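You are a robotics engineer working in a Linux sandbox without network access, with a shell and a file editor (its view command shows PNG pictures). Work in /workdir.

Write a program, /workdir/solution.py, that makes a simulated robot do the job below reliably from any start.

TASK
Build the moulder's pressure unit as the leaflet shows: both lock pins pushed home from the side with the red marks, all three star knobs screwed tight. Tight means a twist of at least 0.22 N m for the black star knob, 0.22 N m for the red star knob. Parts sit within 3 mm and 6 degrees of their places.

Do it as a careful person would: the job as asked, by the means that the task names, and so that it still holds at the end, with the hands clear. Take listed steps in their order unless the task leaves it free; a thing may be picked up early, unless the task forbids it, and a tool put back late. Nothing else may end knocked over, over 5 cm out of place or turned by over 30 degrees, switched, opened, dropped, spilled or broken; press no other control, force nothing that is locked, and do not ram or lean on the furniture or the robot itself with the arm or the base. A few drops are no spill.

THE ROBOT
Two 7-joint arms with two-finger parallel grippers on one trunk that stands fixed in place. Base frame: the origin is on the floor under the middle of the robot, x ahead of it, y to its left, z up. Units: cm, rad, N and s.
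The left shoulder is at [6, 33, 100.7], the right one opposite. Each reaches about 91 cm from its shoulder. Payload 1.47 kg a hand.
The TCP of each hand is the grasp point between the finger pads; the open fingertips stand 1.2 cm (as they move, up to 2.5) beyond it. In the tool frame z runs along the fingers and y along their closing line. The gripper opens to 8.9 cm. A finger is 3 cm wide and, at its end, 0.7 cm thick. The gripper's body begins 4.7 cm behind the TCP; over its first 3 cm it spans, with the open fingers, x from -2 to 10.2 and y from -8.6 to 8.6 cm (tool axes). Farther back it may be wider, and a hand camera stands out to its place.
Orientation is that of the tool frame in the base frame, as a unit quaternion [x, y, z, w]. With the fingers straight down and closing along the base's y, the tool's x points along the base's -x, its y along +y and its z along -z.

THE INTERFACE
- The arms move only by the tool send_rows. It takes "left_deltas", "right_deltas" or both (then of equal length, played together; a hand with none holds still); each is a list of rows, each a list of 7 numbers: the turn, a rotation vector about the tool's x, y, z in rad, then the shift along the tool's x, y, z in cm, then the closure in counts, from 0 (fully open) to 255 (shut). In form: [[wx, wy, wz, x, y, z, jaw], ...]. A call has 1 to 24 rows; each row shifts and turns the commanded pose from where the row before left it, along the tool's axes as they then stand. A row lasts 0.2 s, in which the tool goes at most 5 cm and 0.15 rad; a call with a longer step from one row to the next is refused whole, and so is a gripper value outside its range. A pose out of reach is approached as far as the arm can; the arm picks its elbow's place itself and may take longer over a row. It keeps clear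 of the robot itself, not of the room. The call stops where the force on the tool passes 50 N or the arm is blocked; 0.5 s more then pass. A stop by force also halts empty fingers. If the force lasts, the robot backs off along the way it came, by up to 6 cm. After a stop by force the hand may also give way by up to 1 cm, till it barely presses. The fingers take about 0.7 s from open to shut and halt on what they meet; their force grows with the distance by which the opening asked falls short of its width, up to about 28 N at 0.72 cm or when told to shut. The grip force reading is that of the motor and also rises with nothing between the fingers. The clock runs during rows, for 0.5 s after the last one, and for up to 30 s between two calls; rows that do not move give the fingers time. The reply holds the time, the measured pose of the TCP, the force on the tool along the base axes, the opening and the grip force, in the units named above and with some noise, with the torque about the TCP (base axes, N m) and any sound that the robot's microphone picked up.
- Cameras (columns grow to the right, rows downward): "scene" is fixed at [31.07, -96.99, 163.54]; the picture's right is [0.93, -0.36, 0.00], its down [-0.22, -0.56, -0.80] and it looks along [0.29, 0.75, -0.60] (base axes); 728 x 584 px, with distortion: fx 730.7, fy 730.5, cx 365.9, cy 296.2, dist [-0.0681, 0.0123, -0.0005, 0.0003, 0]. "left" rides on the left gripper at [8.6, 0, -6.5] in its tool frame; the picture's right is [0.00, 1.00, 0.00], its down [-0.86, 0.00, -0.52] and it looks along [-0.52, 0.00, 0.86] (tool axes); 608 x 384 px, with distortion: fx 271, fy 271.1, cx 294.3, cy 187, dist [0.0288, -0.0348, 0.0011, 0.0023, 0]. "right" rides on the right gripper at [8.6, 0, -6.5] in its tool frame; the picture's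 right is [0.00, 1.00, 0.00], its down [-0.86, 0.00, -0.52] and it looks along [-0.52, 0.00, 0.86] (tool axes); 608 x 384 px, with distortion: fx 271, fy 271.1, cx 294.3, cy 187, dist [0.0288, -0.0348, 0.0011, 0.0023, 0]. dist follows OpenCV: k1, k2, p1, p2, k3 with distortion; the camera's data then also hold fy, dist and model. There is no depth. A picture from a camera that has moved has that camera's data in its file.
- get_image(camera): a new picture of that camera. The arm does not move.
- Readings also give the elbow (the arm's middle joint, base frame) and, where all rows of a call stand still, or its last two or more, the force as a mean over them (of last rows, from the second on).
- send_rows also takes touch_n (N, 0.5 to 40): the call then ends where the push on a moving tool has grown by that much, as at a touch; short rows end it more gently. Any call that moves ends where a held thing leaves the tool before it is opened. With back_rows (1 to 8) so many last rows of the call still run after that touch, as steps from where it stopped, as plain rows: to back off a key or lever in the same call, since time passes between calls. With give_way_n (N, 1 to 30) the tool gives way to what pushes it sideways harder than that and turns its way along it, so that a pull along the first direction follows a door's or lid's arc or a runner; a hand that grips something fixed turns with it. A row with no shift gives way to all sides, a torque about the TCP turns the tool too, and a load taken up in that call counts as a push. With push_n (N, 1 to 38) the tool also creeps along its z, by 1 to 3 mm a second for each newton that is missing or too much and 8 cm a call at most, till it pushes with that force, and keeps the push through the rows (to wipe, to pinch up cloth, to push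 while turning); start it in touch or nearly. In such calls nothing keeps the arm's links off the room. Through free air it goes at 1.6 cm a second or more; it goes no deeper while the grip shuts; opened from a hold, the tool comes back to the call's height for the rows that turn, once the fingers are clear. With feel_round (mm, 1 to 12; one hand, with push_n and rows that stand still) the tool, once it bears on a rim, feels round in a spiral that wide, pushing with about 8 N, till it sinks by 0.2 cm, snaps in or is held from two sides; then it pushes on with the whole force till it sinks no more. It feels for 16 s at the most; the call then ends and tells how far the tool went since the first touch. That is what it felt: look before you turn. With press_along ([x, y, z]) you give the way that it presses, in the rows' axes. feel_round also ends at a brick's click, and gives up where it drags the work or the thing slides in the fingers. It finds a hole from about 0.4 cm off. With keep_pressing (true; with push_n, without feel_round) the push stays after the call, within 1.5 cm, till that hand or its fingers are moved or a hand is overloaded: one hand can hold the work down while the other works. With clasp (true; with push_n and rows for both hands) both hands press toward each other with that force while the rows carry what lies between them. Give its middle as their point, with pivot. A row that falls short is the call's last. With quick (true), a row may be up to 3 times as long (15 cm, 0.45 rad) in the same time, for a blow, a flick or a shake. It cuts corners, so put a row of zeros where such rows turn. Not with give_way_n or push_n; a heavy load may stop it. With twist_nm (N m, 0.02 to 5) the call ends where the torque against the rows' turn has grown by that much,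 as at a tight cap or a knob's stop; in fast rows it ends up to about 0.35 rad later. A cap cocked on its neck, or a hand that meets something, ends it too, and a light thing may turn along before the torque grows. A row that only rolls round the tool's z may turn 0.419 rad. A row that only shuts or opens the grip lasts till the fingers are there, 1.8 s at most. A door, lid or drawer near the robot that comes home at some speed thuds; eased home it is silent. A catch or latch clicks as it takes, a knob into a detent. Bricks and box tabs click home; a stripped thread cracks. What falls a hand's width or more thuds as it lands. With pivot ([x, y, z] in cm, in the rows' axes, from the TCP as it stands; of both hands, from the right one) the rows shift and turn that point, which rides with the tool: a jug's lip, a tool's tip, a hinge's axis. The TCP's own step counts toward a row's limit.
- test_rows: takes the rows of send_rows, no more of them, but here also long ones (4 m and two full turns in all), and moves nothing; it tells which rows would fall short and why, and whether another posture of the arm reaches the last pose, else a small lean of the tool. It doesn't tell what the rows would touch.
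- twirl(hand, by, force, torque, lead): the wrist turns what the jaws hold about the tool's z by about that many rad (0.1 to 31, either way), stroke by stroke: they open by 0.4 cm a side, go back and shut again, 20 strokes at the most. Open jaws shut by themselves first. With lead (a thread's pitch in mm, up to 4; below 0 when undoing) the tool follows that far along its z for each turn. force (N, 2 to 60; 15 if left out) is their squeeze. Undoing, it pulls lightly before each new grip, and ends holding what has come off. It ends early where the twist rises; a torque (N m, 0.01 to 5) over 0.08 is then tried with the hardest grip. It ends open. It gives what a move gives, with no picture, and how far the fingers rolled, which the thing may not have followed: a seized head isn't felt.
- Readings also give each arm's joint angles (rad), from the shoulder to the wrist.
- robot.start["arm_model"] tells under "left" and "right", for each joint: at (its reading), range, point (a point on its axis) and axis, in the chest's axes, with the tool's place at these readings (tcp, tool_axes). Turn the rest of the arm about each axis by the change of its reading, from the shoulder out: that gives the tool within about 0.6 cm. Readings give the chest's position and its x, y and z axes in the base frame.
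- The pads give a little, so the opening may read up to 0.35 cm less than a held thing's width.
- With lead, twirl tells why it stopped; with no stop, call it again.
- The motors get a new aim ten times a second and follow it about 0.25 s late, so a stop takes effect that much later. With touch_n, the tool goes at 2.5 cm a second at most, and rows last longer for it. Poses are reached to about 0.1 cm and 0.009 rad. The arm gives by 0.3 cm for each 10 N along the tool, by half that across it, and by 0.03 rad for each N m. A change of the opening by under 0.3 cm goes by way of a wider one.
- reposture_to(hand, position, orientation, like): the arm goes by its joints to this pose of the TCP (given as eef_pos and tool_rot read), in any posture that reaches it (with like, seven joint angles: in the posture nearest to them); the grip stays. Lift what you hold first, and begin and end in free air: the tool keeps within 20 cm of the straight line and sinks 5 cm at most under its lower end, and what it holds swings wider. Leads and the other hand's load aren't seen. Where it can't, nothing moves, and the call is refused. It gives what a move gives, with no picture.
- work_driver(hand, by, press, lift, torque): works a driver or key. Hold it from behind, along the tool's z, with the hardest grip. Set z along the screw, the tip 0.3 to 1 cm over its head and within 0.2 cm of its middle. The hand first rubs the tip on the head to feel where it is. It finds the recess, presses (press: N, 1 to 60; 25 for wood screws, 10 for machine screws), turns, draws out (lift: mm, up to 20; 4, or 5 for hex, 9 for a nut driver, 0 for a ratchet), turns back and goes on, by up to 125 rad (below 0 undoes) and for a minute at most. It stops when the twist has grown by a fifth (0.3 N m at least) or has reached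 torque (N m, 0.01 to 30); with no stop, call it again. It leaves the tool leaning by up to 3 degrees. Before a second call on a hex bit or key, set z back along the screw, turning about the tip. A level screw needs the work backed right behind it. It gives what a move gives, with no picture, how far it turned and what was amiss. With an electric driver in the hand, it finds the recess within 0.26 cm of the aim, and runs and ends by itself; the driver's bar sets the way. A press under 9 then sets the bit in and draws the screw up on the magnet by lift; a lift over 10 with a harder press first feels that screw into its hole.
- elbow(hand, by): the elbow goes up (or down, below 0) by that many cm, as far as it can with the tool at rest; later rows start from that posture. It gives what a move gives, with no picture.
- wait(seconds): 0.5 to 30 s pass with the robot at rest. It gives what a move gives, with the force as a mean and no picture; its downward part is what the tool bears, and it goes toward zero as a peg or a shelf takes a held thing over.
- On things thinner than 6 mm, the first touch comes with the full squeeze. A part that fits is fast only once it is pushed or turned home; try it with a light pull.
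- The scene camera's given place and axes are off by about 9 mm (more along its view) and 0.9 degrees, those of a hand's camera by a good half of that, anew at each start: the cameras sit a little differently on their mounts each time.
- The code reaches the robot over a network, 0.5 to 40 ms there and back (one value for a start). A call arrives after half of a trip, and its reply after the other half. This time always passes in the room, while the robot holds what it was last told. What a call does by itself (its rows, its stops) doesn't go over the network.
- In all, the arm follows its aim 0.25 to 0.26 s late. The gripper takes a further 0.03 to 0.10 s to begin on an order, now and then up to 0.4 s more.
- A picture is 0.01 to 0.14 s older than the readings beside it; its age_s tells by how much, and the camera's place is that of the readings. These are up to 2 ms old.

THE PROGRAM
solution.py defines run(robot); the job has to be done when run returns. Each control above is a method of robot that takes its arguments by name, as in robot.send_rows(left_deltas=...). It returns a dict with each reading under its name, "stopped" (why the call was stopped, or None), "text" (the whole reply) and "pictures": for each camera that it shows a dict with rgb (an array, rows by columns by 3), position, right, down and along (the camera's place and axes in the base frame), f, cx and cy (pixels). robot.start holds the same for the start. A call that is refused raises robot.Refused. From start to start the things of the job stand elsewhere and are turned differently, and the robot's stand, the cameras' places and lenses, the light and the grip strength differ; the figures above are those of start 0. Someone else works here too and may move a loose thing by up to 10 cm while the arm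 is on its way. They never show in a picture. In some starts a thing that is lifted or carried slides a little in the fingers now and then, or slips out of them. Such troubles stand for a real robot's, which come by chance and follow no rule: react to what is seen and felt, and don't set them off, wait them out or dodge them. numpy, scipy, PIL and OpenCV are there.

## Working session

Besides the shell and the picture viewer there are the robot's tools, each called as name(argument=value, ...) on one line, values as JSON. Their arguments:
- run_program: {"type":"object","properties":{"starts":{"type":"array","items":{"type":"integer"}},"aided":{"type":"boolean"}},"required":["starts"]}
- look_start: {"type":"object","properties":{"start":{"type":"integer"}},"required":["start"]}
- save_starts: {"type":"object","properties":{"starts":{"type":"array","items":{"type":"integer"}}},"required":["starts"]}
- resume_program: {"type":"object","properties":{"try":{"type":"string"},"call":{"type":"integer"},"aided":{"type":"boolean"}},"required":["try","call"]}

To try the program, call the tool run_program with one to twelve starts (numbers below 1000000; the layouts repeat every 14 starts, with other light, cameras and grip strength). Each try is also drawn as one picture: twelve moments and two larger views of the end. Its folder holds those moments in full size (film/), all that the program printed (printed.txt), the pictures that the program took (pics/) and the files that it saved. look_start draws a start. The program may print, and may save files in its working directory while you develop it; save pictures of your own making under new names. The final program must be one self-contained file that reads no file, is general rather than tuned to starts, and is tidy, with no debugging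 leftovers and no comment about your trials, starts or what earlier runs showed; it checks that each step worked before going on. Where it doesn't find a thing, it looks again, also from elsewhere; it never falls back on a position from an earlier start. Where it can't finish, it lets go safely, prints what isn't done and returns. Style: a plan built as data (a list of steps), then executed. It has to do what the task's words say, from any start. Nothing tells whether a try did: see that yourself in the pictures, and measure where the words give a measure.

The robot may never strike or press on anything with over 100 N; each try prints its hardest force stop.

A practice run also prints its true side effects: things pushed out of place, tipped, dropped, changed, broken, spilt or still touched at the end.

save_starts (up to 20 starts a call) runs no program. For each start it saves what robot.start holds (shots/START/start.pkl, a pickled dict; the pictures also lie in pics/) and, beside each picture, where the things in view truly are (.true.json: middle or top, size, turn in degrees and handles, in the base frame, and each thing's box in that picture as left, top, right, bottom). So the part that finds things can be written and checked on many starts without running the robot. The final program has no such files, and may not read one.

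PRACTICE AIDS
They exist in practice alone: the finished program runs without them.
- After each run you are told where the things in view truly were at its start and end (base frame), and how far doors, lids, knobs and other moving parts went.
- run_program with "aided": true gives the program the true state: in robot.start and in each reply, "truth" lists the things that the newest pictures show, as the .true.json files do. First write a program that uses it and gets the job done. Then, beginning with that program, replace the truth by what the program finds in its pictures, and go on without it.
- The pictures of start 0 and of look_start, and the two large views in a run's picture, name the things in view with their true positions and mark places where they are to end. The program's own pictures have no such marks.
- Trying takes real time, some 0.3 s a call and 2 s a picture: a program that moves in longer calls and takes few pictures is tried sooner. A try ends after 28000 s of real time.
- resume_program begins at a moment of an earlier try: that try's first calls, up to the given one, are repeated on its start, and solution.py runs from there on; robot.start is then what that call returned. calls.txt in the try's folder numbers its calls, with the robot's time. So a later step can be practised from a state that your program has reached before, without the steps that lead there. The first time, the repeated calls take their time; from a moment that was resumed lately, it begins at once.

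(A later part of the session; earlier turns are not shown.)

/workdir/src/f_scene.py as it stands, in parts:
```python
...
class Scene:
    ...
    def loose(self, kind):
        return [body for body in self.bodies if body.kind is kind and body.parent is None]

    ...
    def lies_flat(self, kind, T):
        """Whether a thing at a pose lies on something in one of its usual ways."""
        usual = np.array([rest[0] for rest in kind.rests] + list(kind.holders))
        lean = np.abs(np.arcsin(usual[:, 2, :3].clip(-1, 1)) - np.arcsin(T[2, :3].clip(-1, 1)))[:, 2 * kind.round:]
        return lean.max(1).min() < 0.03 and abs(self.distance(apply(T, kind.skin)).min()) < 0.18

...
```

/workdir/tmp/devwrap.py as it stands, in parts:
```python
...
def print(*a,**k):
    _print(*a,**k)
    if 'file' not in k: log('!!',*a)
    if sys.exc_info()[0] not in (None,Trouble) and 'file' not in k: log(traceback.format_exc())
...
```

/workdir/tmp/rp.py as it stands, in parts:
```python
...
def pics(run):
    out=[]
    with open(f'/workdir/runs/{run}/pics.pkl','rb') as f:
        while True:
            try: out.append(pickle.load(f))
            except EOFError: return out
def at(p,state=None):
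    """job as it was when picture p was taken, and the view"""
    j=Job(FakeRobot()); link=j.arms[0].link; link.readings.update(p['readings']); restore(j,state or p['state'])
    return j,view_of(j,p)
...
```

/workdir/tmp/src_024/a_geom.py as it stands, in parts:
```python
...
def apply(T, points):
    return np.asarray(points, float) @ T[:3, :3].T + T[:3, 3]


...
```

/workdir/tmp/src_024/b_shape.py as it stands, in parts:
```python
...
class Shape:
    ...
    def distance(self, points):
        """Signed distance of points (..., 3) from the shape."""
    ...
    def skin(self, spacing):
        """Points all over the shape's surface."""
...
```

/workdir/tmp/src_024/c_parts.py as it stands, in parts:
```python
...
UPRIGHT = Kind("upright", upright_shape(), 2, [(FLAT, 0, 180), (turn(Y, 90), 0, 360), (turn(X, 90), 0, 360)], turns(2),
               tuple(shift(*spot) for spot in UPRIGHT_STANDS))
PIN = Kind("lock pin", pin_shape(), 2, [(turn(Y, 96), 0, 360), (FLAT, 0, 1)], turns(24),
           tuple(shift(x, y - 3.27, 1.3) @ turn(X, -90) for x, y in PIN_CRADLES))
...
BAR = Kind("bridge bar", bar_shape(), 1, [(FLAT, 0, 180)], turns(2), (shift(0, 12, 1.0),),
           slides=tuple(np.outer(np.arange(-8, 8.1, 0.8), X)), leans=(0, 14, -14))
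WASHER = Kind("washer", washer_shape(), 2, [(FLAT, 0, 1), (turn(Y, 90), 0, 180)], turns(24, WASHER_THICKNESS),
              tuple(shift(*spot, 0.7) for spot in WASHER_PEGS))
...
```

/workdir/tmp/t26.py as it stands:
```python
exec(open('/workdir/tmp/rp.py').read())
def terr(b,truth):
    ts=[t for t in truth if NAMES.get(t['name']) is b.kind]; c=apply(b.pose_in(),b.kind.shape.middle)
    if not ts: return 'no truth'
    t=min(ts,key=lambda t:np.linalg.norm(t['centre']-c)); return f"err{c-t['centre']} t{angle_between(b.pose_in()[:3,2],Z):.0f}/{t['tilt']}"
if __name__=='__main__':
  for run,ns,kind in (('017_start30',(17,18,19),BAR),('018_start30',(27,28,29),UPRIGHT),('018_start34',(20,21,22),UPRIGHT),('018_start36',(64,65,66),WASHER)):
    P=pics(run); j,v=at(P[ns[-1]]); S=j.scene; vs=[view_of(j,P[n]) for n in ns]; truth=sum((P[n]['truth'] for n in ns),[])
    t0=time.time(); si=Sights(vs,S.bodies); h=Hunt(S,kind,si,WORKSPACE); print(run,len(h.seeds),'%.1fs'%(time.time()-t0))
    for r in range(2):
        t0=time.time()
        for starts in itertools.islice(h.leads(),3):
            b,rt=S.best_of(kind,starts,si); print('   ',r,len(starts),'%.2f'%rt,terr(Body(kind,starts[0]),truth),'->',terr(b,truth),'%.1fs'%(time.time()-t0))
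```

```bash
cd /workdir; cat src/c_parts*
```

```text
# ---------------------------------------------------------------- the parts (cm, origin under their middle)

TABLE_TOP, BOARD_TOP = 74.0, 75.0
SEATED = 0.28
BED_TOP, SOCKET_TOP, SOCKET_FACE, SOCKET_X, PIN_HEIGHT = 1.3, 4.0, 1.75, 10.0, 2.65
DOWEL_X, DOWEL_Y, DOWEL_TOP = 5.95, 4.5, 2.8
SHOULDER, UPRIGHT_TOP = 7.5, 10.5
PLATE_HEIGHT, BOSS_TOP, PLATE_TOP = 2.9, 3.55, 8.4
PIN_HEAD, PIN_LENGTH = 1.23, 5.4
SLEEVE_LENGTH, BAR_THICKNESS, WASHER_THICKNESS = 2.28, 1.0, 0.5
KNOB_HUB, KNOB_TOP, KNOB_LEAD_IN, KNOB_THREAD, PITCH = 1.35, 2.6, 0.75, 0.75, 0.125
UPRIGHT_STANDS, PIN_CRADLES, WASHER_PEGS = ((19, -10), (25.5, -10)), ((31.5, -8), (36.5, -8)), ((20, 11), (26.5, 11))


def board_shape():
    s = Shape(1.5).paint("blue").box((80, 33), -1, 0, trust=(0, 0, 1))
    for (x, y), side in itertools.product(UPRIGHT_STANDS, (-1, 1)):
        s.solid((0.45, 3.8), 0, 1.0, (x + 1.28 * side, y)).solid((3.0, 0.45), 0, 1.0, (x, y + 1.68 * side))
    for spot in PIN_CRADLES:
        s.solid((1.3, 3.0), 0, 1.05, spot)
    for spot in WASHER_PEGS:
        s.solid((1.6, 1.6), 0, 0.7, spot, True).solid((0.6, 0.6), 0, 1.3, spot, True)
    for x in (-6.0, 6.0):
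        s.solid((0.8, 4.0), 0, 1.0, (x, 12))
    return s


def pad_shape():
    return Shape(0.5).paint("beige").box((9.97, 15.05), 0, 1.48, trust=(0, 0, 1.5))


def bed_shape():
    s = pad_shape().paint("grey").solid((24, 14.97), 0, BED_TOP)
    for side in (-1, 1):
        corners = [(5 * side, -7.485), (12 * side, -7.485), (12 * side, 7.485), (5 * side, 7.485)]
        for a, b in zip(corners, corners[1:]):
            s.line((*a, BED_TOP), (*b, BED_TOP), 0.4)
        s.paint("red").box((3.42, 1.79), 1.0, 1.34, (9.52 * side, -6.14), (0, 0, 1.5))
        s.paint(None).box((2.69, 2 * SOCKET_FACE), BED_TOP, SOCKET_TOP, (SOCKET_X * side, 0), (0.3, 0.5, 0.5))
        for y in (-DOWEL_Y, DOWEL_Y):
            s.cylinder(0.68, BED_TOP, DOWEL_TOP, (DOWEL_X * side, y), (0, 0.5, 0))
    return s


def upright_shape():
    s = Shape().paint("slate").box((1.8, 2.6), 0, SHOULDER, trust=(0.3, 1, 1))
    hole, across = Shape().ring(0.66, -1.3).ring(0.66, 1.3), shift(z=PIN_HEIGHT - BED_TOP) @ turn(X, 90)
    s.edge(apply(across, hole.edge_points), hole.edge_ways @ across[:3, :3].T, 0.8)
    return s.paint("steel").cylinder(0.8, SHOULDER, UPRIGHT_TOP, trust=(0, 0.7, 0.3))


def pin_shape():
    s = Shape(0.25).paint("orange").cylinder(1.4, 0, PIN_HEAD, trust=(1, 1, 1))
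    return s.paint("steel").cylinder(0.56, PIN_HEAD, PIN_LENGTH - 0.1, trust=(0, 0.7, 0.3))


def guide_shape():
    s = Shape().paint("green").box((1.6, 13), 0, 2.18)
    for y, z in itertools.product((-DOWEL_Y, DOWEL_Y), (0, 2.18)):
        s.ring(0.82, z, (0, y))
    return s


def plate_shape():
    s = Shape().paint("white").box((13.6, 11), 0.66, 1.75, trust=(1, 1, 1)).box((10.3, 11), 0, 0.66, trust=(0.5, 0.5, 0))
    s.paint(None).cylinder(4.5, 1.7, 1.84, trust=(0, 0, 1)).cylinder(2.37, 1.75, BOSS_TOP, trust=(0, 0.7, 0.5))
    return s.cylinder(0.75, BOSS_TOP, PLATE_TOP, trust=(0, 0.7, 0.3))


def sleeve_shape():
    s = Shape(0.25).paint("brass").cylinder(1.8, 0, SLEEVE_LENGTH, trust=(0.8, 1, 0.8))
    return s.ring(0.84, 0, trust=0.5).ring(0.84, SLEEVE_LENGTH, trust=0.5)


def bar_shape():
    s = Shape(0.5).paint("silver").box((24, 3.23), 0, BAR_THICKNESS)
    for x, z in itertools.product((-SOCKET_X, 0, SOCKET_X), (0, BAR_THICKNESS)):
        s.ring(0.88, z, (x, 0), 1.3)
    return s


def washer_shape():
    return Shape(0.25).paint("white").cylinder(2.6, 0, WASHER_THICKNESS).ring(0.87, 0).ring(0.87, WASHER_THICKNESS)


def knob_shape(colour):
    s = Shape(0.25).paint(colour).solid((3.4, 3.4), KNOB_HUB, KNOB_TOP, is_round=True)
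    for lobe in range(7):
        s.cylinder(0.9, KNOB_HUB, KNOB_TOP, 1.69 * heading(lobe * 360 / 7)[:2], (0, 0.5, 0))
    s.ring(4.3, KNOB_TOP, lobes=7, depth=0.42).ring(4.3, KNOB_HUB, trust=0.6, lobes=7, depth=0.42)
    s.cylinder(2.0, 0, KNOB_HUB, trust=(0.7, 0.7, 0)).ring(1.3, 0, trust=1.5)
    return s.paint("steel").cylinder(1.6, KNOB_TOP - 0.1, 2.75, trust=(0, 0, 1.5))


@dataclass(eq=False)
class Kind:
    """A kind of thing.

    rests: the ways it can lie, the handiest first, as (tilt, lift above the ground, yaws till it looks alike).
    alike: the turns after which it serves the same. holders: its poses in the board's holders.
    spins, slides: turns about its axis and shifts to try when its edges are matched.
    leans: how it may be set down on an edge.
    """
    name: str
    shape: Shape
    count: int
    rests: list
    alike: np.ndarray
    holders: tuple = ()
    spins: tuple = (0,)
    slides: tuple = ()
    leans: tuple = (0,)

    def __post_init__(self):
        self.colour = self.shape.colours[0]
        self.skin = self.shape.skin(0.6 if self.shape.radius < 20 else 4.0)
        self.round = len(self.alike) > 4

    def nearest_like(self, T, other):
        """Of the poses that serve as well as T, the one nearest to the other."""
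        poses = T @ self.alike
        best = poses[np.einsum("nij,ij->n", poses[:, :3, :3], other[:3, :3]).argmax()]
        return frame(best[:3, 3], best[:3, 2], other[:3, 1]) if self.round else best

    def misfit(self, T, other):
        """How far apart (cm, degrees) two poses of it are in effect."""
        middle = pose(self.shape.middle * Z)
        return gap(self.nearest_like(T, other) @ middle, other @ middle)

    def agree(self, T, other):
        """Whether a grip that was chosen for one pose of it serves for the other."""
        distance, angle = self.misfit(T, other)
        return distance < 0.6 and angle < 8

    def righted(self, poses):
        """The poses, the right way up if the thing is the same on both sides."""
        over = (poses[:, 2, 2] < 0) & (len(self.shape.centres) == 1)
        return np.where(over[:, None, None], poses @ shift(z=self.shape.high[2]) @ OVER, poses)

    def lying(self, rest):
        """Its pose at rest on the ground, over the origin."""
        tilt, lift, _ = rest
        return moved(tilt, -apply(tilt, self.shape.centres[0]) * [1, 1, 0] + (lift - apply(tilt, self.skin)[:, 2].min()) * Z)


def turns(count, over=None):
    """So many even turns about z; and as many upside down, for a thing of a given height."""
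    upright = np.array([turn(Z, 360 * k / count) for k in range(count)])
    return upright if over is None else np.vstack([upright, upright @ shift(z=over) @ OVER])


FLAT, OVER = np.eye(4), turn(Y, 180)
KNOB_RESTS = [(FLAT, 0, 1), (turn(Y, 51), 0.15, 360), (turn(Y, 90), 0, 360), (OVER, 0, 1)]
BOARD = Kind("board", board_shape(), 1, [(FLAT, 0, 180)], turns(1))
PAD = Kind("pad", pad_shape(), 1, [(FLAT, 0, 180)], turns(2))
BED = Kind("bed", bed_shape(), 1, [(FLAT, 0, 360)], turns(1))
UPRIGHT = Kind("upright", upright_shape(), 2, [(FLAT, 0, 180), (turn(Y, 90), 0, 360), (turn(X, 90), 0, 360)], turns(2),
               tuple(shift(*spot) for spot in UPRIGHT_STANDS))
PIN = Kind("lock pin", pin_shape(), 2, [(turn(Y, 96), 0, 360), (FLAT, 0, 1)], turns(24),
           tuple(shift(x, y - 3.27, 1.3) @ turn(X, -90) for x, y in PIN_CRADLES))
GUIDE = Kind("side guide", guide_shape(), 2, [(FLAT, 0, 180), (turn(X, 90), 0, 180), (turn(Y, 90), 0, 180)], turns(2, 2.18),
             slides=tuple(np.outer(np.arange(-4, 4.1, 0.8), Y)))
PLATE = Kind("pressure plate", plate_shape(), 1, [(FLAT, 0, 180)], turns(2))
SLEEVE = Kind("gap sleeve", sleeve_shape(), 1, [(FLAT, 0, 1), (turn(Y, 90), 0, 180)], turns(24, SLEEVE_LENGTH))
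BAR = Kind("bridge bar", bar_shape(), 1, [(FLAT, 0, 180)], turns(2), (shift(0, 12, 1.0),),
           slides=tuple(np.outer(np.arange(-8, 8.1, 0.8), X)), leans=(0, 14, -14))
WASHER = Kind("washer", washer_shape(), 2, [(FLAT, 0, 1), (turn(Y, 90), 0, 180)], turns(24, WASHER_THICKNESS),
              tuple(shift(*spot, 0.7) for spot in WASHER_PEGS))
BLACK_KNOB = Kind("black star knob", knob_shape("black"), 2, KNOB_RESTS, turns(24), spins=(0, 17, 34))
RED_KNOB = Kind("red star knob", knob_shape("red"), 1, KNOB_RESTS, turns(24), spins=(0, 17, 34))
PARTS = (PLATE, BAR, GUIDE, UPRIGHT, PIN, RED_KNOB, BLACK_KNOB, WASHER, SLEEVE)


@dataclass(eq=False)
class Seat:
    """A place for a kind of part on a host. It goes in by depth along a way, and is let go so far short of home,
    leaning so many degrees about its x."""
    kind: Kind
    host: Kind
    home: np.ndarray
    depth: float
    short: float = 0.0
    way: np.ndarray = field(default_factory=lambda: -Z)
    lean: float = 0.0

    @property
    def let_go(self):
        rise = self.kind.shape.high[1] * abs(np.sin(np.radians(self.lean)))
        return moved(self.home @ turn(X, self.lean), -(self.short + rise) * self.way)

    @property
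    def stays(self):
        """How far out the part stays when it is let go: it drops home unless the way is level."""
        return 0.0 if self.way[2] else self.short

    def drawn_out(self, out):
        return moved(self.home, -out * self.way)

    def standing_out(self, T):
        """How far a part at pose T on the host stands out of the seat; None if it is not in line with it."""
        out = (self.home - self.kind.nearest_like(T, self.home))[:3, 3] @ self.way
        distance, angle = self.kind.misfit(T, self.drawn_out(out))
        return out if distance < SEATED and angle < max(5, 15 / self.kind.shape.radius) else None
```

```bash
cd /workdir; cat tmp/ed.py; echo ----; cat tmp/rp.py; echo ----; cat tmp/t30.py; echo ----; cat tmp/t62.py; echo ----; cat tmp/t42.py
```

```text
def sub(f,a,b,n=1):
    p='/workdir/'+(f if '/' in f else 'src/'+f+'.py'); s=open(p).read()
    assert s.count(a)>=1,(f,a[:60]); assert n==0 or s.count(a)==n,(f,a[:60],s.count(a)); open(p,'w').write(s.replace(a,b))
def between(f,a,z,b):
    """replace from a up to (not including) z"""
    p='/workdir/'+(f if '/' in f else 'src/'+f+'.py'); s=open(p).read(); i=s.index(a); k=s.index(z,i); open(p,'w').write(s[:i]+b+s[k:])
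----
import os,sys
exec(open('/workdir/tmp/dev.py').read())
KINDS={k.name:k for k in NAMES.values()}
src=open('/workdir/tmp/devwrap.py').read()
exec(src[src.index('def restore'):src.index('def wrap')])
def pics(run):
    out=[]
    with open(f'/workdir/runs/{run}/pics.pkl','rb') as f:
        while True:
            try: out.append(pickle.load(f))
            except EOFError: return out
def at(p,state=None):
    """job as it was when picture p was taken, and the view"""
    j=Job(FakeRobot()); link=j.arms[0].link; link.readings.update(p['readings']); restore(j,state or p['state'])
    return j,view_of(j,p)
def view_of(j,p):
    q=dict(p); q['rgb']=cv2.imdecode(p['rgb'],1); arm=[a for a in j.arms if a.side==p['cam']][0]
    keep=dict(arm.link.readings); arm.link.readings.update(p['readings']); v=View(q,arm); v.p=q; arm.link.readings.update(keep); return v
----
exec(open('/workdir/tmp/t26.py').read().split("if __name__")[0])
import re
for run in sys.argv[1:]:
    P=pics(run); L=open(f'/workdir/runs/{run}/log.txt').read().splitlines(); out=[]; t0=time.time()
    for a,b in zip(L,L[1:]):
        m=re.search(r'search (.*) #(\d+) ([\d.]+)',b); q=re.search(r'pick .* at \[(.*?)\]',a)
        if m and q:
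            kind=KINDS[m[1]]; p=P[int(m[2])]; j,v=at(p); S=j.scene; w=np.array(q[1].split(),float)
            part=min(S.loose(kind),key=lambda b:np.linalg.norm(b.local[:3,3]-w)); S.bodies.remove(part)
            f,r=S.search(kind,[v],[part.local],near=part.local[:3,3],rounds=1)
            before={b:b.local for b in S.bodies}; S.keep_up([v])
            mv=[(b.kind.name,round(gap(b.local,before[b])[0],1),terr(b,p['truth'])) for b in S.bodies if gap(b.local,before[b])[0]>0.25]
            e=against(f,p['truth'])[0] if f else np.ones(3)
            if r<0.6 or np.abs(e).max()>0.15 or mv: print('  ',run,m[1],m[2],'old',m[3],'new %.2f'%r,f and terr(f,p['truth']),re.search(r'err\[.*?\]',b)[0] if 'err' in b else '',mv)
            out.append(r)
    print(run,len(out),'%.0fs'%(time.time()-t0),flush=True)
----
exec(open('/workdir/tmp/t26.py').read().split("if __name__")[0])
import re
for run in sys.argv[1:]:
    L=open(f'/workdir/runs/{run}/log.txt').read().splitlines(); P=None; seen=-9
    for a,b in zip(L,L[1:]):
        m=re.search(r'search (.*) #(\d+) ([\d.]+)',b)
        if m and ' pick ' not in a and 'search' not in a and int(m[2])>16:
            P=P or pics(run); n=int(m[2]); kind=KINDS[m[1]]; j,v=at(P[n]); S=j.scene; vs=[view_of(j,P[k]) for k in (n-2,n-1,n)]; t0=time.time()
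            if sum(b.kind is kind for b in S.bodies)>=kind.count: continue
            f,r=S.search(kind,vs,[],favour=0); truth=sum((P[k]['truth'] for k in (n-2,n-1,n)),[])
            print(run,m[1],n,'old',m[3],re.search(r'err\[.*?\]',b)[0] if 'err' in b else '','new %.2f'%r,f and terr(f,truth),'%.0fs'%(time.time()-t0),flush=True)
----
# planner on dropped parts
exec(open('/workdir/tmp/drop.py').read().split("if __name__=='__main__':\n    out")[0])
D=pickle.load(open('/workdir/tmp/'+os.environ.get('DROPS','drops')+'.pkl','rb'))
def gd(c): return f"{c.arm.side[0]}{c.cost:.1f}w{c.grips.width}g{c.grips.gap}"
def case(key):
    A,S,seat=stage(*key[:2]); part=S.loose(seat.kind)[0]; part.local=part.kind.righted(D[key][None])[0]
    for other in S.loose(seat.kind)[1:]: other.parent=S.board; other.local=inverse(S.board.local)@other.local
    return A,S,seat,part
def where(S,part):
    T=inverse(S.one(BED).local)@part.local; return f"bed{apply(T,part.kind.shape.middle).round(1)} x{part.local[0,3]:.0f} t{angle_between(T[:3,2],Z):.0f}"
def trial(key):
    A,S,seat,part=case(key); P=Planner(S); AR=list(A.values()); o=where(S,part)+' '
    for k in range(6):
        if part.local[0,3]>93 or part.local[2,3]<72 or (seat.standing_out(inverse(S.one(seat.host).pose_in())@part.local) or 9)<1: return None,o
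        try: leg=P.next_leg(AR,[part],seat)
        except Trouble as t: return False,o+'NONE'
        c=leg.carry; o+=gd(c)
        if leg.stop is seat: return True,o
        if leg.stop is None:
            if c.grips is presses(): o+='P'; part.local=settle(S,part,moved(c.goal@inverse(c.grip),.7*Z),secs=.7)
            elif c.grips.width<0.2:
                t0=part.local@c.grip; part.local=settle(S,part,part.local,pusher=(finger_shape(0),[t0,c.goal]),secs=.7)
            else: part.local=settle(S,part,moved(c.goal@inverse(c.grip),.2*Z),secs=.7)
            part.local=part.kind.righted(part.local[None])[0]; o+=f' SHOVE {where(S,part)} '
        else: part.local=S.board.local@leg.stop.home; o+=f' via t{angle_between(part.local[:3,2],Z):.0f} '
    return False,o+'LOOP'
if __name__=='__main__':
  steps,seeds=eval(sys.argv[1]),eval(sys.argv[2])
  for upto in steps:
    res=[]; t00=time.time()
    for key in [k for k in D if k[1]==upto and k[2] in seeds]:
        t0=time.time(); ok,o=trial(key); res.append((ok,'via' in o,'SHOVE' in o))
        if ok is False or len(sys.argv)>3: print('   ',key,o,'%.0fs'%(time.time()-t0),flush=True)
    print(PLAN[upto].name,'ok',sum(r[0] is True for r in res),'fail',sum(r[0] is False for r in res),'via',sum(r[1] for r in res),'shove',sum(r[2] for r in res),'%.0fs'%(time.time()-t00),flush=True)
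```

```bash
cd /workdir; grep -n -B6 -A8 "missed" runs/024_start403/log.txt | cut -c1-220 | head -60; echo; grep -n -B6 -A6 "missed" runs/024_start406/log.txt | cut -c1-220 | head -80
```

```text
219-[485 696s] !! put on side guide 1: the left hand met something on its way
220-[486 697s] !! The side guide has left the fingers.
221-[497 712s]   search side guide #89 0.89 (array([67.66, 42.32, 75.04]), 'err[-0.04 -0.05  0.03] t2/0 y0.5')
222-[497 712s]  pick side guide left 0.9 at [67.66 42.32 75.04] (20,2 h-16) (20,0 h-68)
223-[502 721s]   search side guide #90 0.95 (array([67.62, 42.28, 75.05]), 'err[-0.08 -0.09  0.04] t2/0 y0.5')
224-[505 726s]    shut 0.02 before [0.04 0.12 0.09] after [0.19 0.4  0.44 0.03 0.1  0.08] F [-0.1  0.3  0.6]
225:[505 726s] !! put on side guide 1: the fingers missed the side guide
226-[518 744s]   search side guide #93 0.79 (array([75.82, 41.95, 75.06]), 'err[ 0.02 -0.05  0.05] t0/0 y0.5')
227-[518 744s]  pick side guide left 0.9 at [75.82 41.95 75.06] (20,-0 h-15) (20,0 h-67)
228-[523 752s]   search side guide #94 0.98 (array([75.78, 41.96, 75.05]), 'err[-0.02 -0.05  0.04] t1/0 y0.4')
229-[526 757s]    shut 1.59 before [ 0.08  0.05 -0.14] after [ 0.   -0.04 -0.18  0.06 -0.04 -0.15] F [-0.8  0.4 -1. ]
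230-[526 757s]   picked 1.59
231-[529 761s]    swing 9 cm 1.1 s
232-[530 762s]    swing 12 cm 1.2 s
233-[531 764s]    swing 9 cm 1.8 s
--
313-[679 970s] !! The washer has left the fingers.
314-[690 987s]   search washer #120 0.44 (array([ 80.48, -10.37,  76.02]), 'err[-0.02  0.13  0.37] t0/0')
315-[700 1007s]   search washer #123 0.66 (array([ 80.44, -10.51,  75.87]), 'err[-0.06 -0.02  0.22] t0/0')
316-[700 1007s]  pick washer right 0.9 at [ 80.44 -10.51  75.87] (30,-0 h-18) (30,0 h-1)
317-[705 1018s]   search washer #124 0.52 (array([ 80.49, -10.5 ,  76.15]), 'err[-0.   0.   0.5] t0/0')
318-[708 1024s]    shut 0.03 before [ 0.07  0.08 -0.07] after [-0.01 -0.07 -0.12  0.08  0.05 -0.15] F [ 0.6 -0.1  1.4]
319:[708 1024s] !! put on washer 1: the fingers missed the washer
320-[721 1041s]   search washer #127 0.69 (array([74.64,  8.67, 86.41]), 'err[ 0.04  0.11 -0.03] t50/49')
321-[721 1041s]  pick washer left 2.5 at [74.64  8.67 86.41] (11,-13 h-28) (60,0 h21)
322-[726 1050s]   search washer #128 0.79 (array([74.61,  8.5 , 86.68]), 'err[ 0.02 -0.05  0.26] t46/49')
323-[729 1056s]    shut 2.53 before [ 0.09 -0.05 -0.07] after [ 0.11  0.17  0.1   0.08 -0.03 -0.09] F [ 0.8 -0.7 -0.6]
324-[729 1056s]   picked 2.53
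325-[732 1061s]    swing 3 cm 3.1 s
326-[737 1066s]   unit #130 0.81 moved [-0.11  0.    0.03 -0.01] err[-0.06 -0.08 -0.06] t0/0 y-0.5
327-[737 1066s]   held #130 0.73 d[0.02 0.02 0.07] r[-0. -0. -0.] err[-0.07 -0.01  0.11] t0/3 open 2.53

218-[470 786s]   placed #84 0.98 d[-0.02 -0.04 -0.01] r[ 0. -0. -0.] err[-0.02 -0.02  0.08] t3/0
219-[470 786s] == 12 put on washer 2 real 1761
220-[470 786s]  pick washer right 0.6 at [ 80.3  -10.59  75.69] (20,-0 h-5) (22,2 h11)
221-[475 793s]   search washer #85 0.89 (array([ 80.33, -10.58,  75.95]), 'err[0.04 0.02 0.3 ] t4/0')
222-[478 799s]    stop: stopped in row 1 (right hand): the held thing left the tool; the commanded pose is now the measured one
223-[478 799s]    shut 0.0 before [-0.09 -0.08 -0.01] after [ 0.15 -0.22 -0.04 -0.18 -0.06  0.04] F [-0.7  0.  -0.1]
224:[478 799s] !! put on washer 2: the fingers missed the washer
225-[491 820s]   search washer #88 0.78 (array([ 78.5 , -14.51,  75.04]), 'err[ 0.   -0.01  0.09] t0/0')
226-[491 820s]  pick washer right 2.0 at [ 78.5  -14.51  75.04] (30,-0 h-29) (30,3 h55)
227-[496 831s]   search washer #89 0.90 (array([ 78.51, -14.52,  75.09]), 'err[ 0.01 -0.02  0.14] t0/0')
228-[499 837s]    shut 2.53 before [-0.13 -0.03  0.04] after [-0.05 -0.58  0.04 -0.1  -0.02  0.02] F [-1.2 -0.2  0.1]
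229-[499 837s]   picked 2.53
230-[502 842s]    swing 5 cm 1.8 s
--
235-[506 848s] !! The washer has left the fingers.
236-[519 868s]   search black star knob #92 0.70 (array([ 74.38, -14.39,  75.01]), 'err[-0.01  0.19  0.08] t0/0')
237-[519 868s]   search washer #92 0.75 (array([69.46, -7.79, 75.02]), 'err[-0.04  0.01  0.07] t0/0')
238-[519 868s]  pick washer right 1.6 at [69.46 -7.79 75.02] (0,0 h-95) (3,0 h-35)
239-[524 882s]   search washer #93 0.86 (array([69.47, -7.83, 75.07]), 'err[-0.03 -0.03  0.12] t0/0')
240-[527 888s]    shut 0.0 before [ 0.   -0.14 -0.1 ] after [-0.04  0.08  0.02 -0.03 -0.22 -0.15] F [-1.1 -1.5  1.8]
241:[527 888s] !! put on washer 2: the fingers missed the washer
242-[542 913s]   search washer #96 0.74 (array([69.37, -7.83, 75.02]), 'err[-0.03 -0.03  0.07] t0/0')
243-[542 913s]  pick washer right 1.6 at [69.37 -7.83 75.02] (10,-0 h54) (12,1 h-19)
244-[547 923s]   search washer #97 0.83 (array([69.39, -7.82, 75.07]), 'err[-0.01 -0.02  0.12] t0/0')
245-[550 929s]    shut 2.53 before [-0.09 -0.08 -0.06] after [ 0.02 -0.31  0.06 -0.12 -0.08 -0.06] F [-1.2 -0.5 -0.7]
246-[550 929s]   picked 2.53
247-[553 934s]    swing 5 cm 1.7 s
```

```bash
cd /workdir; cat tmp/devwrap.py; cat build.py
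```

```text
# dev-only logging: wraps the job's methods, saves pictures and states
import pickle,time,traceback,sys
np.set_printoptions(precision=2,suppress=True,linewidth=200)
DEV=dict(swings=1,pics=[],truth=[],calls=0,t0=time.time(),states={})
NAMES={'moulder bed':BED,'side guide':GUIDE,'bridge upright':UPRIGHT,'lock pin':PIN,'nylon washer':WASHER,'pressure plate':PLATE,'gap sleeve':SLEEVE,'bridge bar':BAR,'black star knob':BLACK_KNOB,'red star knob':RED_KNOB,'blue parts board':BOARD}
KINDS={k.name:k for k in NAMES.values()}
LOG=open('log.txt','w')
def log(*a):
    j=DEV.get('job'); t=j.arms[0].link.readings['time_s'] if j else 0
    print(f"[{DEV['calls']} {t:.0f}s]",*a,file=LOG,flush=True)
_print=print
def print(*a,**k):
    _print(*a,**k)
    if 'file' not in k: log('!!',*a)
    if sys.exc_info()[0] not in (None,Trouble) and 'file' not in k: log(traceback.format_exc())
def err(body):
    ts=[t for t in DEV['truth'] if NAMES.get(t['name']) is body.kind]
    if not ts: return ''
    T=body.pose_in(); c=apply(T,body.kind.shape.middle); t=min(ts,key=lambda t:np.linalg.norm(t['centre']-c))
    yaw='' if body.kind.round else ' y%.1f'%((yaw_of(T)-t['yaw']+90)%180-90)
    return f"err{c-t['centre']} t{angle_between(T[:3,2],Z):.0f}/{t['tilt']}{yaw}"
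def snapshot(j):
    B=j.scene.bodies
    par=lambda b:None if b.parent is None else b.parent.side if isinstance(b.parent,Arm) else B.index(b.parent) if b.parent in B else None
    seats=[s.arguments[0] if s.arguments else None for s in PLAN]
    return dict(board=j.scene.board and j.scene.board.local,bodies=[(b.kind.name,b.local,par(b)) for b in B],seated={seats.index(s):B.index(b) for s,b in j.seated.items() if b in B},
        arms={a.side:(a.camera.local,list(a.board_colours),a.jaw,a.held_width,a.aim) for a in j.arms},calls=DEV['calls'])
def restore(j,st):
    A={a.side:a for a in j.arms}; j.scene.board=None if st['board'] is None else Body(BOARD,st['board']); B=j.scene.bodies=[Body(KINDS[n],T) for n,T,_ in st['bodies']]
    for a in j.arms: a.held=None
    for b,(_,_,p) in zip(B,st['bodies']):
        b.parent=None if p is None else A[p] if isinstance(p,str) else B[p]
        if isinstance(p,str): A[p].held=b
    j.seated={PLAN[i].arguments[0]:B[k] for i,k in st['seated'].items()}
    for s,(c,bc,jaw,w,aim) in st['arms'].items(): a=A[s]; a.camera.local,a.board_colours,a.jaw,a.held_width,a.aim=c,list(bc),jaw,w,aim
def wrap(cls,name,after=None,before=None):
    f=getattr(cls,name)
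    def g(self,*a,**k):
        pre=before(self,*a,**k) if before else None
        r=f(self,*a,**k)
        if after: after(self,r,pre,*a,**k)
        return r
    setattr(cls,name,g)
def on_call(self,r,pre,control,**k):
    DEV['calls']+=1
    if control=='get_image':
        DEV['truth']=r.get('truth') or []; s=k['camera']; p=dict(r['pictures'][s]); p['rgb']=cv2.imencode('.png',p['rgb'])[1]
        p.update(cam=s,truth=DEV['truth'],readings={k:v for k,v in self.readings.items() if k.startswith(('left','right'))},state=snapshot(DEV['job']))
        with open('pics.pkl','ab') as f: pickle.dump(p,f)
        DEV['pics'].append(1)
    elif r['stopped'] and 'as was asked' not in r['stopped']: log('   stop:',r['stopped'][:150])
    for w in('thud','crack','click'):
        if w in r['text']: i=r['text'].index(w); log('   SOUND',r['text'][max(0,i-60):i+60].replace('\n',' '))
wrap(Link,'call',on_call)
pic=lambda:f"#{len(DEV['pics'])-1}"
def lean(T,arm): return "(%.0f,%.0f h%.0f)"%(*np.degrees(np.arcsin(T[2,:2].clip(-1,1))),(yaw_of(T@turn(Z,90))+90-arm.bearing(T[:3,3])+180)%360-180)
wrap(Scene,'search',lambda s,r,p,kind,*a,**k:log(f"  search {kind.name} {pic()} {r[1]:.2f}",r[0] and (r[0].local[:3,3],err(r[0]))) if len(a[0])!=8 or r[1]<0.5 else 0)
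wrap(Scene,'track_unit',lambda s,r,p,v,*a,**k:log(f"  unit {pic()} {r:.2f} moved",step_of(inverse(p)@s.one(BED).local)[2:]*[57.3,1,1,1],err(s.one(BED))) if DEV.get('lastunit') is not v and not DEV.update(lastunit=v) else 0,lambda s,*a,**k:s.one(BED).local)
def moved_by(part,p):
    d=step_of(part.kind.nearest_like(part.local,p)@inverse(p)); c=apply(part.local,part.kind.shape.middle)-apply(p,part.kind.shape.middle); return f"d{c} r{np.degrees(d[:3]).round(1)}"
wrap(Scene,'track_held',lambda s,r,p,v,part,*a:log(f"  held {pic()} {r:.2f}",moved_by(part,p),err(part),'open',v.arm.opening),lambda s,v,part,*a:part.local)
wrap(Scene,'track_placed',lambda s,r,p,v,part,seat:log(f"  placed {pic()} {r:.2f}",moved_by(part,p),err(part)),lambda s,v,part,seat:part.local)
wrap(Job,'pick',lambda j,r,p,c:log('  picked' if r else '  replan',c.arm.opening),lambda j,c:log(f" pick {c.part.kind.name} {c.arm.side} {c.cost:.1f} at {c.part.local[:3,3]}",lean(c.part.local@c.grip,c.arm),lean(c.goal,c.arm)))
wrap(Job,'press_in',lambda j,r,p,arm,seat,goal:log('  press_in',r,'off',(arm.tool-goal)[:3,3],'F',arm.reading('contact_force'),'M',arm.reading('moment')))
wrap(Job,'inspect',lambda j,r,p,arm,seat,out:log('  inspect out %.2f'%r) if seat.kind is PIN or abs(r-out)>.12 else 0)
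wrap(Arm,'creep',lambda a,r,p,*t,**k:log('   touch' if r else '   NOtouch',k.get('touch',6),'short',(a.tool-t[-1])[:3,3],'F',a.reading('contact_force')) if r or k.get('pace')==0.15 else 0)
wrap(Arm,'creep',lambda a,r,p,*t,**k:DEV.update(creep=(t[-1],a.tool)))
wrap(Arm,'set_opening',lambda a,r,p,o:log('   shut',a.opening,'before',step_of(inverse(DEV['creep'][0])@DEV['creep'][1])[3:],'after',step_of(inverse(DEV['creep'][0])@a.tool)*np.r_[[57]*3,1,1,1],'F',a.reading('contact_force')) if o==0 and gap(DEV['creep'][0],a.tool)[0]<1 else 0)
wrap(Job,'push_pin',lambda j,r,p,seat,push:log('  pushed, felt out %.2f'%r,push.arm.side,lean(push.goal,push.arm)))
wrap(Arm,'swing',lambda a,r,p,*t:log('   swing %.0f cm %.1f s'%(gap(p[0],a.tool)[0],a.link.readings['time_s']-p[1])) if a.held and DEV.get('swings') else 0,lambda a,*t:(a.tool,a.link.readings['time_s']))
wrap(Arm,'twist',lambda a,r,p:DEV.setdefault('tw',[]).append(r))
wrap(Job,'tighten',lambda j,r,p,arm:log('  tighten',r,np.array(DEV.pop('tw'))))
wrap(Job,'run_down',lambda j,r,p,arm,start,t:log('  run_down',arm.side,lean(start,arm),'calls',DEV['calls']-p),lambda *a:DEV['calls'])
wrap(Job,'__init__',lambda j,r,p,robot:DEV.update(job=j))
def on_step(j,step):
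    n=PLAN.index(step); log(f"== {n} {step.name} real {time.time()-DEV['t0']:.0f}"); DEV['states'][n]=snapshot(j); pickle.dump(DEV['states'],open('states.pkl','wb'))
wrap(Job,'attempt',None,on_step)
wrap(Job,'shove',lambda j,r,p,c:log('  shoved'),lambda j,c:log(f" shove {'press' if c.grips is presses() else 'push'} {c.part.kind.name} {c.arm.side} {c.cost:.1f} at {c.part.local[:3,3]} by",(c.goal-c.part.local@c.grip)[:3,3],lean(c.goal,c.arm)))
wrap(Arm,'follow',lambda a,r,p,*t,**k:log('   pushed along',r,(a.tool-p)[:3,3],'F',a.reading('contact_force')) if 'push_n' in k else 0,lambda a,*t,**k:a.tool)
def maybe_drop(a,r,p,*t):
    step=DEV.get('step')
    if a.held and step in DEV.get('drops',{}):
        goal=DEV['job'].scene.locate(PLAN[step].arguments[0])[0]; far=np.linalg.norm((a.held.pose_in()-goal)[:2,3])
        if far<DEV['drops'][step]:
            del DEV['drops'][step]; log('   INJECTED drop at',a.held.pose_in()[:3,3],'far %.1f'%far)
            a.set_opening(a.held_width+1.0); a.set_opening(0); raise Trouble('injected drop')
wrap(Arm,'swing',maybe_drop)
wrap(Job,'attempt',None,lambda j,step:DEV.update(step=PLAN.index(step)))
def dev_run(robot,resume=None,last=99,lose=None,drops=0,among=range(2,16)):
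    rnd=np.random.default_rng(int(abs(sum(robot.start['left_eef_pos'])+7*sum(robot.start['right_contact_force']))*1000))
    DEV['drops']={int(k):rnd.choice([4,8,12,16,22,30]) for k in rnd.choice(list(among),drops,replace=False)}
    if drops: DEV['drops'][int(rnd.choice([9,11,12]))]=rnd.choice([5,9,13])
    log('drops',DEV['drops'])
    if 'arm_model' not in robot.start: robot.start['arm_model']=pickle.load(open('/workdir/shots/0/start.pkl','rb'))['arm_model']
    job=Job(robot); first=0
    if resume:
        st=pickle.load(open(f'/workdir/runs/{resume[0]}/states.pkl','rb'))[resume[1]]; restore(job,st); first=resume[1]; DEV['calls']=st['calls']
    if lose:
        job.lose(min(job.scene.bodies,key=lambda b:np.linalg.norm(b.pose_in()[:2,3]-lose[:2]))); job.last_seen[KINDS[lose[4]]]=shift(*lose[2:4],80)
        for a in job.arms: a.aim,a.jaw=a.tool,jaw_for(a.opening)
    try:
        for step in PLAN[first:last+1]:
            if not job.attempt(step): print('Not done',step.name); break
        job.withdraw(); log('end real %.0f'%(time.time()-DEV['t0']))
    except Exception: print(traceback.format_exc())
"""python build.py            -> final solution.py
python build.py dev [args]  -> solution.py with logging"""
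import glob,sys
s=''.join(open(f).read() for f in sorted(glob.glob('/workdir/src/*.py')))
if len(sys.argv)>1:
    s+='\n\n'+open('/workdir/tmp/devwrap.py').read()+f"\ndef run(robot): dev_run(robot,{sys.argv[2] if len(sys.argv)>2 else ''})\n"
compile(s,'solution.py','exec'); open('/workdir/solution.py','w').write(s); print(len(s.splitlines()),'lines')
```

```bash
cd /workdir; export OMP_NUM_THREADS=1 OPENBLAS_NUM_THREADS=1; cat src/b_shape.py | sed -n 1,134p; cat > tmp/t64.py <<'E'
exec(open('/workdir/tmp/rp.py').read())
P=pics('024_start406'); j,v=at(P[85]); S=j.scene
part=S.loose(WASHER)[0]; S.bodies.remove(part)
print(part.local.round(3)); d=S.distance(apply(part.local,WASHER.skin)); print(np.sort(d)[:10].round(2), S.lies_flat(WASHER,part.local))
print(np.linalg.norm(WASHER.skin[:,:2],axis=1).round(2))
for T in WASHER.holders:
    T=S.board.local@T; print(np.sort(S.distance(apply(T,WASHER.skin)))[:6].round(2),S.lies_flat(WASHER,T))
for k in (PIN,UPRIGHT,BAR):
  for T in k.holders:
    T=S.board.local@T; keep=S.bodies; S.bodies=[]; print(k.name,np.sort(S.distance(apply(T,k.skin)))[:6].round(2),S.lies_flat(k,T)); S.bodies=keep
E
python tmp/t64.py
```

```text
# ---------------------------------------------------------------- shapes


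class Shape:
    """A rigid thing made of boxes and upright cylinders, with the edges that a picture shows of it."""

    def __init__(self, spacing=0.4):
        self.spacing = spacing
        self.centres, self.halves = np.zeros((0, 3)), np.zeros((0, 3))
        self.round = np.zeros(0, bool)
        self.colours, self.brush = [], None
        self.edge_points, self.edge_ways = np.zeros((0, 3)), np.zeros((0, 3))
        self.edge_trust = np.zeros(0)
        self.barrels = []

    def count(self, length):
        return max(2, int(length / self.spacing + 0.513))

    def paint(self, colour):
        self.brush = colour
        return self

    def solid(self, size, z0, z1, at=(0, 0), is_round=False):
        self.centres = np.vstack([self.centres, [*at, (z0 + z1) / 2]])
        self.halves = np.vstack([self.halves, [size[0] / 2, size[1] / 2, (z1 - z0) / 2]])
        self.round = np.append(self.round, is_round)
        self.colours.append(self.brush)
        self.low, self.high = (self.centres - self.halves).min(0), (self.centres + self.halves).max(0)
        self.middle, self.radius = (self.low + self.high) / 2, np.linalg.norm(self.high - self.low) / 2
        return self

    def edge(self, points, ways, trust):
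        if trust:
            self.edge_points = np.vstack([self.edge_points, points])
            self.edge_ways = np.vstack([self.edge_ways, np.broadcast_to(unit(ways), points.shape)])
            self.edge_trust = np.r_[self.edge_trust, np.full(len(points), trust)]
        return self

    def line(self, a, b, trust=1.0):
        a, b = np.array(a, float), np.array(b, float)
        n = self.count(np.linalg.norm(b - a))
        return self.edge(a + np.outer((np.arange(n) + 1) / (n + 1), b - a), b - a, trust)

    def outline(self, size, z, at=(0, 0), trust=1.0):
        corners = np.array([[1, 1], [-1, 1], [-1, -1], [1, -1]]) * np.array(size) / 2 + at
        for a, b in zip(corners, np.roll(corners, 1, axis=0)):
            self.line([*a, z], [*b, z], trust)
        return self

    def ring(self, diameter, z, at=(0, 0), trust=1.0, lobes=0, depth=0.0):
        n = max(16, self.count(np.pi * diameter)) if not lobes else 8 * lobes

        def point(a):
            radius = diameter / 2 - depth * (1 - np.cos(lobes * a)) / 2
            return np.column_stack([at[0] + radius * np.cos(a), at[1] + radius * np.sin(a), np.full(n, z)])

        angles = np.arange(n) * 2 * np.pi / n
        return self.edge(point(angles), point(angles + 0.01) - point(angles - 0.01), trust)

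    def box(self, size, z0, z1, at=(0, 0), trust=(0.5, 1.0, 1.0)):
        """trust: how clearly its lower, upright and upper edges show."""
        self.solid(size, z0, z1, at)
        self.outline(size, z0, at, trust[0]).outline(size, z1, at, trust[2])
        for signs in itertools.product((-0.5, 0.5), repeat=2):
            corner = np.array(at) + np.array(signs) * size
            self.line([*corner, z0], [*corner, z1], trust[1])
        return self

    def cylinder(self, diameter, z0, z1, at=(0, 0), trust=(0.5, 1.0, 1.0)):
        self.solid((diameter, diameter), z0, z1, at, True)
        self.ring(diameter, z0, at, trust[0]).ring(diameter, z1, at, trust[2])
        if trust[1]:
            self.barrels.append((np.array(at, float), diameter / 2, z0, z1, trust[1]))
        return self

    def edges_from(self, eye):
        """Points, ways and trust of all edges, with the outlines of round solids as seen from eye."""
        points, ways, trust = [self.edge_points], [self.edge_ways], [self.edge_trust]
        for at, radius, z0, z1, weight in self.barrels:
            offset = eye[:2] - at
            distance = np.linalg.norm(offset)
            if distance > 1.05 * radius:
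                n = self.count(z1 - z0)
                heights = z0 + (z1 - z0) * (np.arange(n) + 1) / (n + 1)
                for side in (-1, 1):
                    a = np.arctan2(offset[1], offset[0]) + side * np.arccos(radius / distance)
                    points.append(np.column_stack([np.tile(at + radius * np.array([np.cos(a), np.sin(a)]), (n, 1)), heights]))
                    ways.append(np.tile(Z, (n, 1)))
                    trust.append(np.full(n, weight))
        return np.vstack(points), np.vstack(ways), np.concatenate(trust)

    def entry(self, eye, targets, grow=0.0):
        """For each solid and each ray from eye (0) to a target (1): where the ray enters, or infinity."""
        ray = (targets - eye)[None]
        ray = np.where(np.abs(ray) < 1e-9, 1e-9, ray)
        start = (eye - self.centres)[:, None]
        half = np.maximum(self.halves + grow, 1e-3)[:, None]
        a, b = (-half - start) / ray, (half - start) / ray
        near, far = np.minimum(a, b).max(-1), np.maximum(a, b).min(-1)
        if self.round.any():
            flat, base = ray[..., :2], start[self.round][..., :2]
            aa, bb = (flat ** 2).sum(-1), (flat * base).sum(-1)
            square = bb ** 2 - aa * ((base ** 2).sum(-1) - half[self.round][..., 0] ** 2)
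            root = np.sqrt(np.maximum(square, 0))
            near[self.round] = np.where(square > 0, np.maximum(near[self.round], (-bb - root) / aa), np.inf)
            far[self.round] = np.minimum(far[self.round], (root - bb) / aa)
        return np.where((near < far) & (near > 0), near, np.inf)

    def hides(self, eye, targets, grow=0.0):
        return (self.entry(eye, targets, grow) < 1).any(0)

    def distance(self, points):
        """Signed distance of points (..., 3) from the shape."""
        x, y, z = np.ascontiguousarray(np.moveaxis(points, -1, 0), np.float32)
        nearest = np.inf
        for centre, half, is_round in zip(self.centres.tolist(), self.halves.tolist(), self.round):
            a, b, c = np.abs(x - centre[0]), np.abs(y - centre[1]), np.abs(z - centre[2]) - half[2]
            a, b = (np.sqrt(a * a + b * b) - half[0], np.full_like(b, -half[0])) if is_round else (a - half[0], b - half[1])
            outside = np.sqrt(a.clip(0) ** 2 + b.clip(0) ** 2 + c.clip(0) ** 2)
            nearest = np.minimum(nearest, outside + np.minimum(np.maximum(np.maximum(a, b), c), 0))
        return nearest

    def skin(self, spacing):
        """Points all over the shape's surface."""
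        found = []
        for centre, half, is_round in zip(self.centres, self.halves, self.round):
            grid = np.stack(np.meshgrid(*[np.linspace(-1, 1, int(2 * h / spacing) + 2) for h in half]), -1).reshape(-1, 3)
            grid = grid[np.abs(grid).max(1) == 1]
            if is_round:
                grid[:, :2] = unit(grid[:, :2]) * np.abs(grid[:, :2]).max(1, keepdims=True)
            found.append(centre + grid * half)
        found = np.vstack(found)
        return found[self.distance(found) > -0.02]
[[  0.     1.    -0.01  80.3 ]
 [ -1.     0.    -0.   -10.59]
 [ -0.     0.01   1.    75.69]
 [  0.     0.     0.     1.  ]]
[-0.25 -0.11 -0.01 -0.01 -0.01 -0.01 -0.01 -0.01 -0.01 -0.01] False
[1.3  1.3  1.3  1.3  1.3  1.3  1.3  1.3  1.3  1.3  1.3  1.3  1.3  1.3  0.78 0.78 0.78 0.78 0.78 0.78 0.78 0.78 1.3  1.3  1.3  1.3  0.78 0.78 0.26 0.26 0.26 0.26 0.78
 0.78 1.3  1.3  1.3  1.3  0.78 0.78 0.26 0.26 0.26 0.26 0.78 0.78 1.3  1.3  1.3  1.3  0.78 0.78 0.78 0.78 0.78 0.78 0.78 0.78 1.3  1.3  1.3  1.3  1.3  1.3  1.3  1.3
 1.3  1.3  1.3  1.3  1.3  1.3 ]
[-0.04 -0.04 -0.04 -0.04 -0.04 -0.04] True
[-0.04 -0.04 -0.04 -0.04 -0.04 -0.04] True
lock pin [0.05 0.05 0.05 0.05 0.05 0.05] True
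lock pin [0.05 0.05 0.05 0.05 0.05 0.05] True
upright [0. 0. 0. 0. 0. 0.] True
upright [0. 0. 0. 0. 0. 0.] True
bridge bar [0. 0. 0. 0. 0. 0.] True
```

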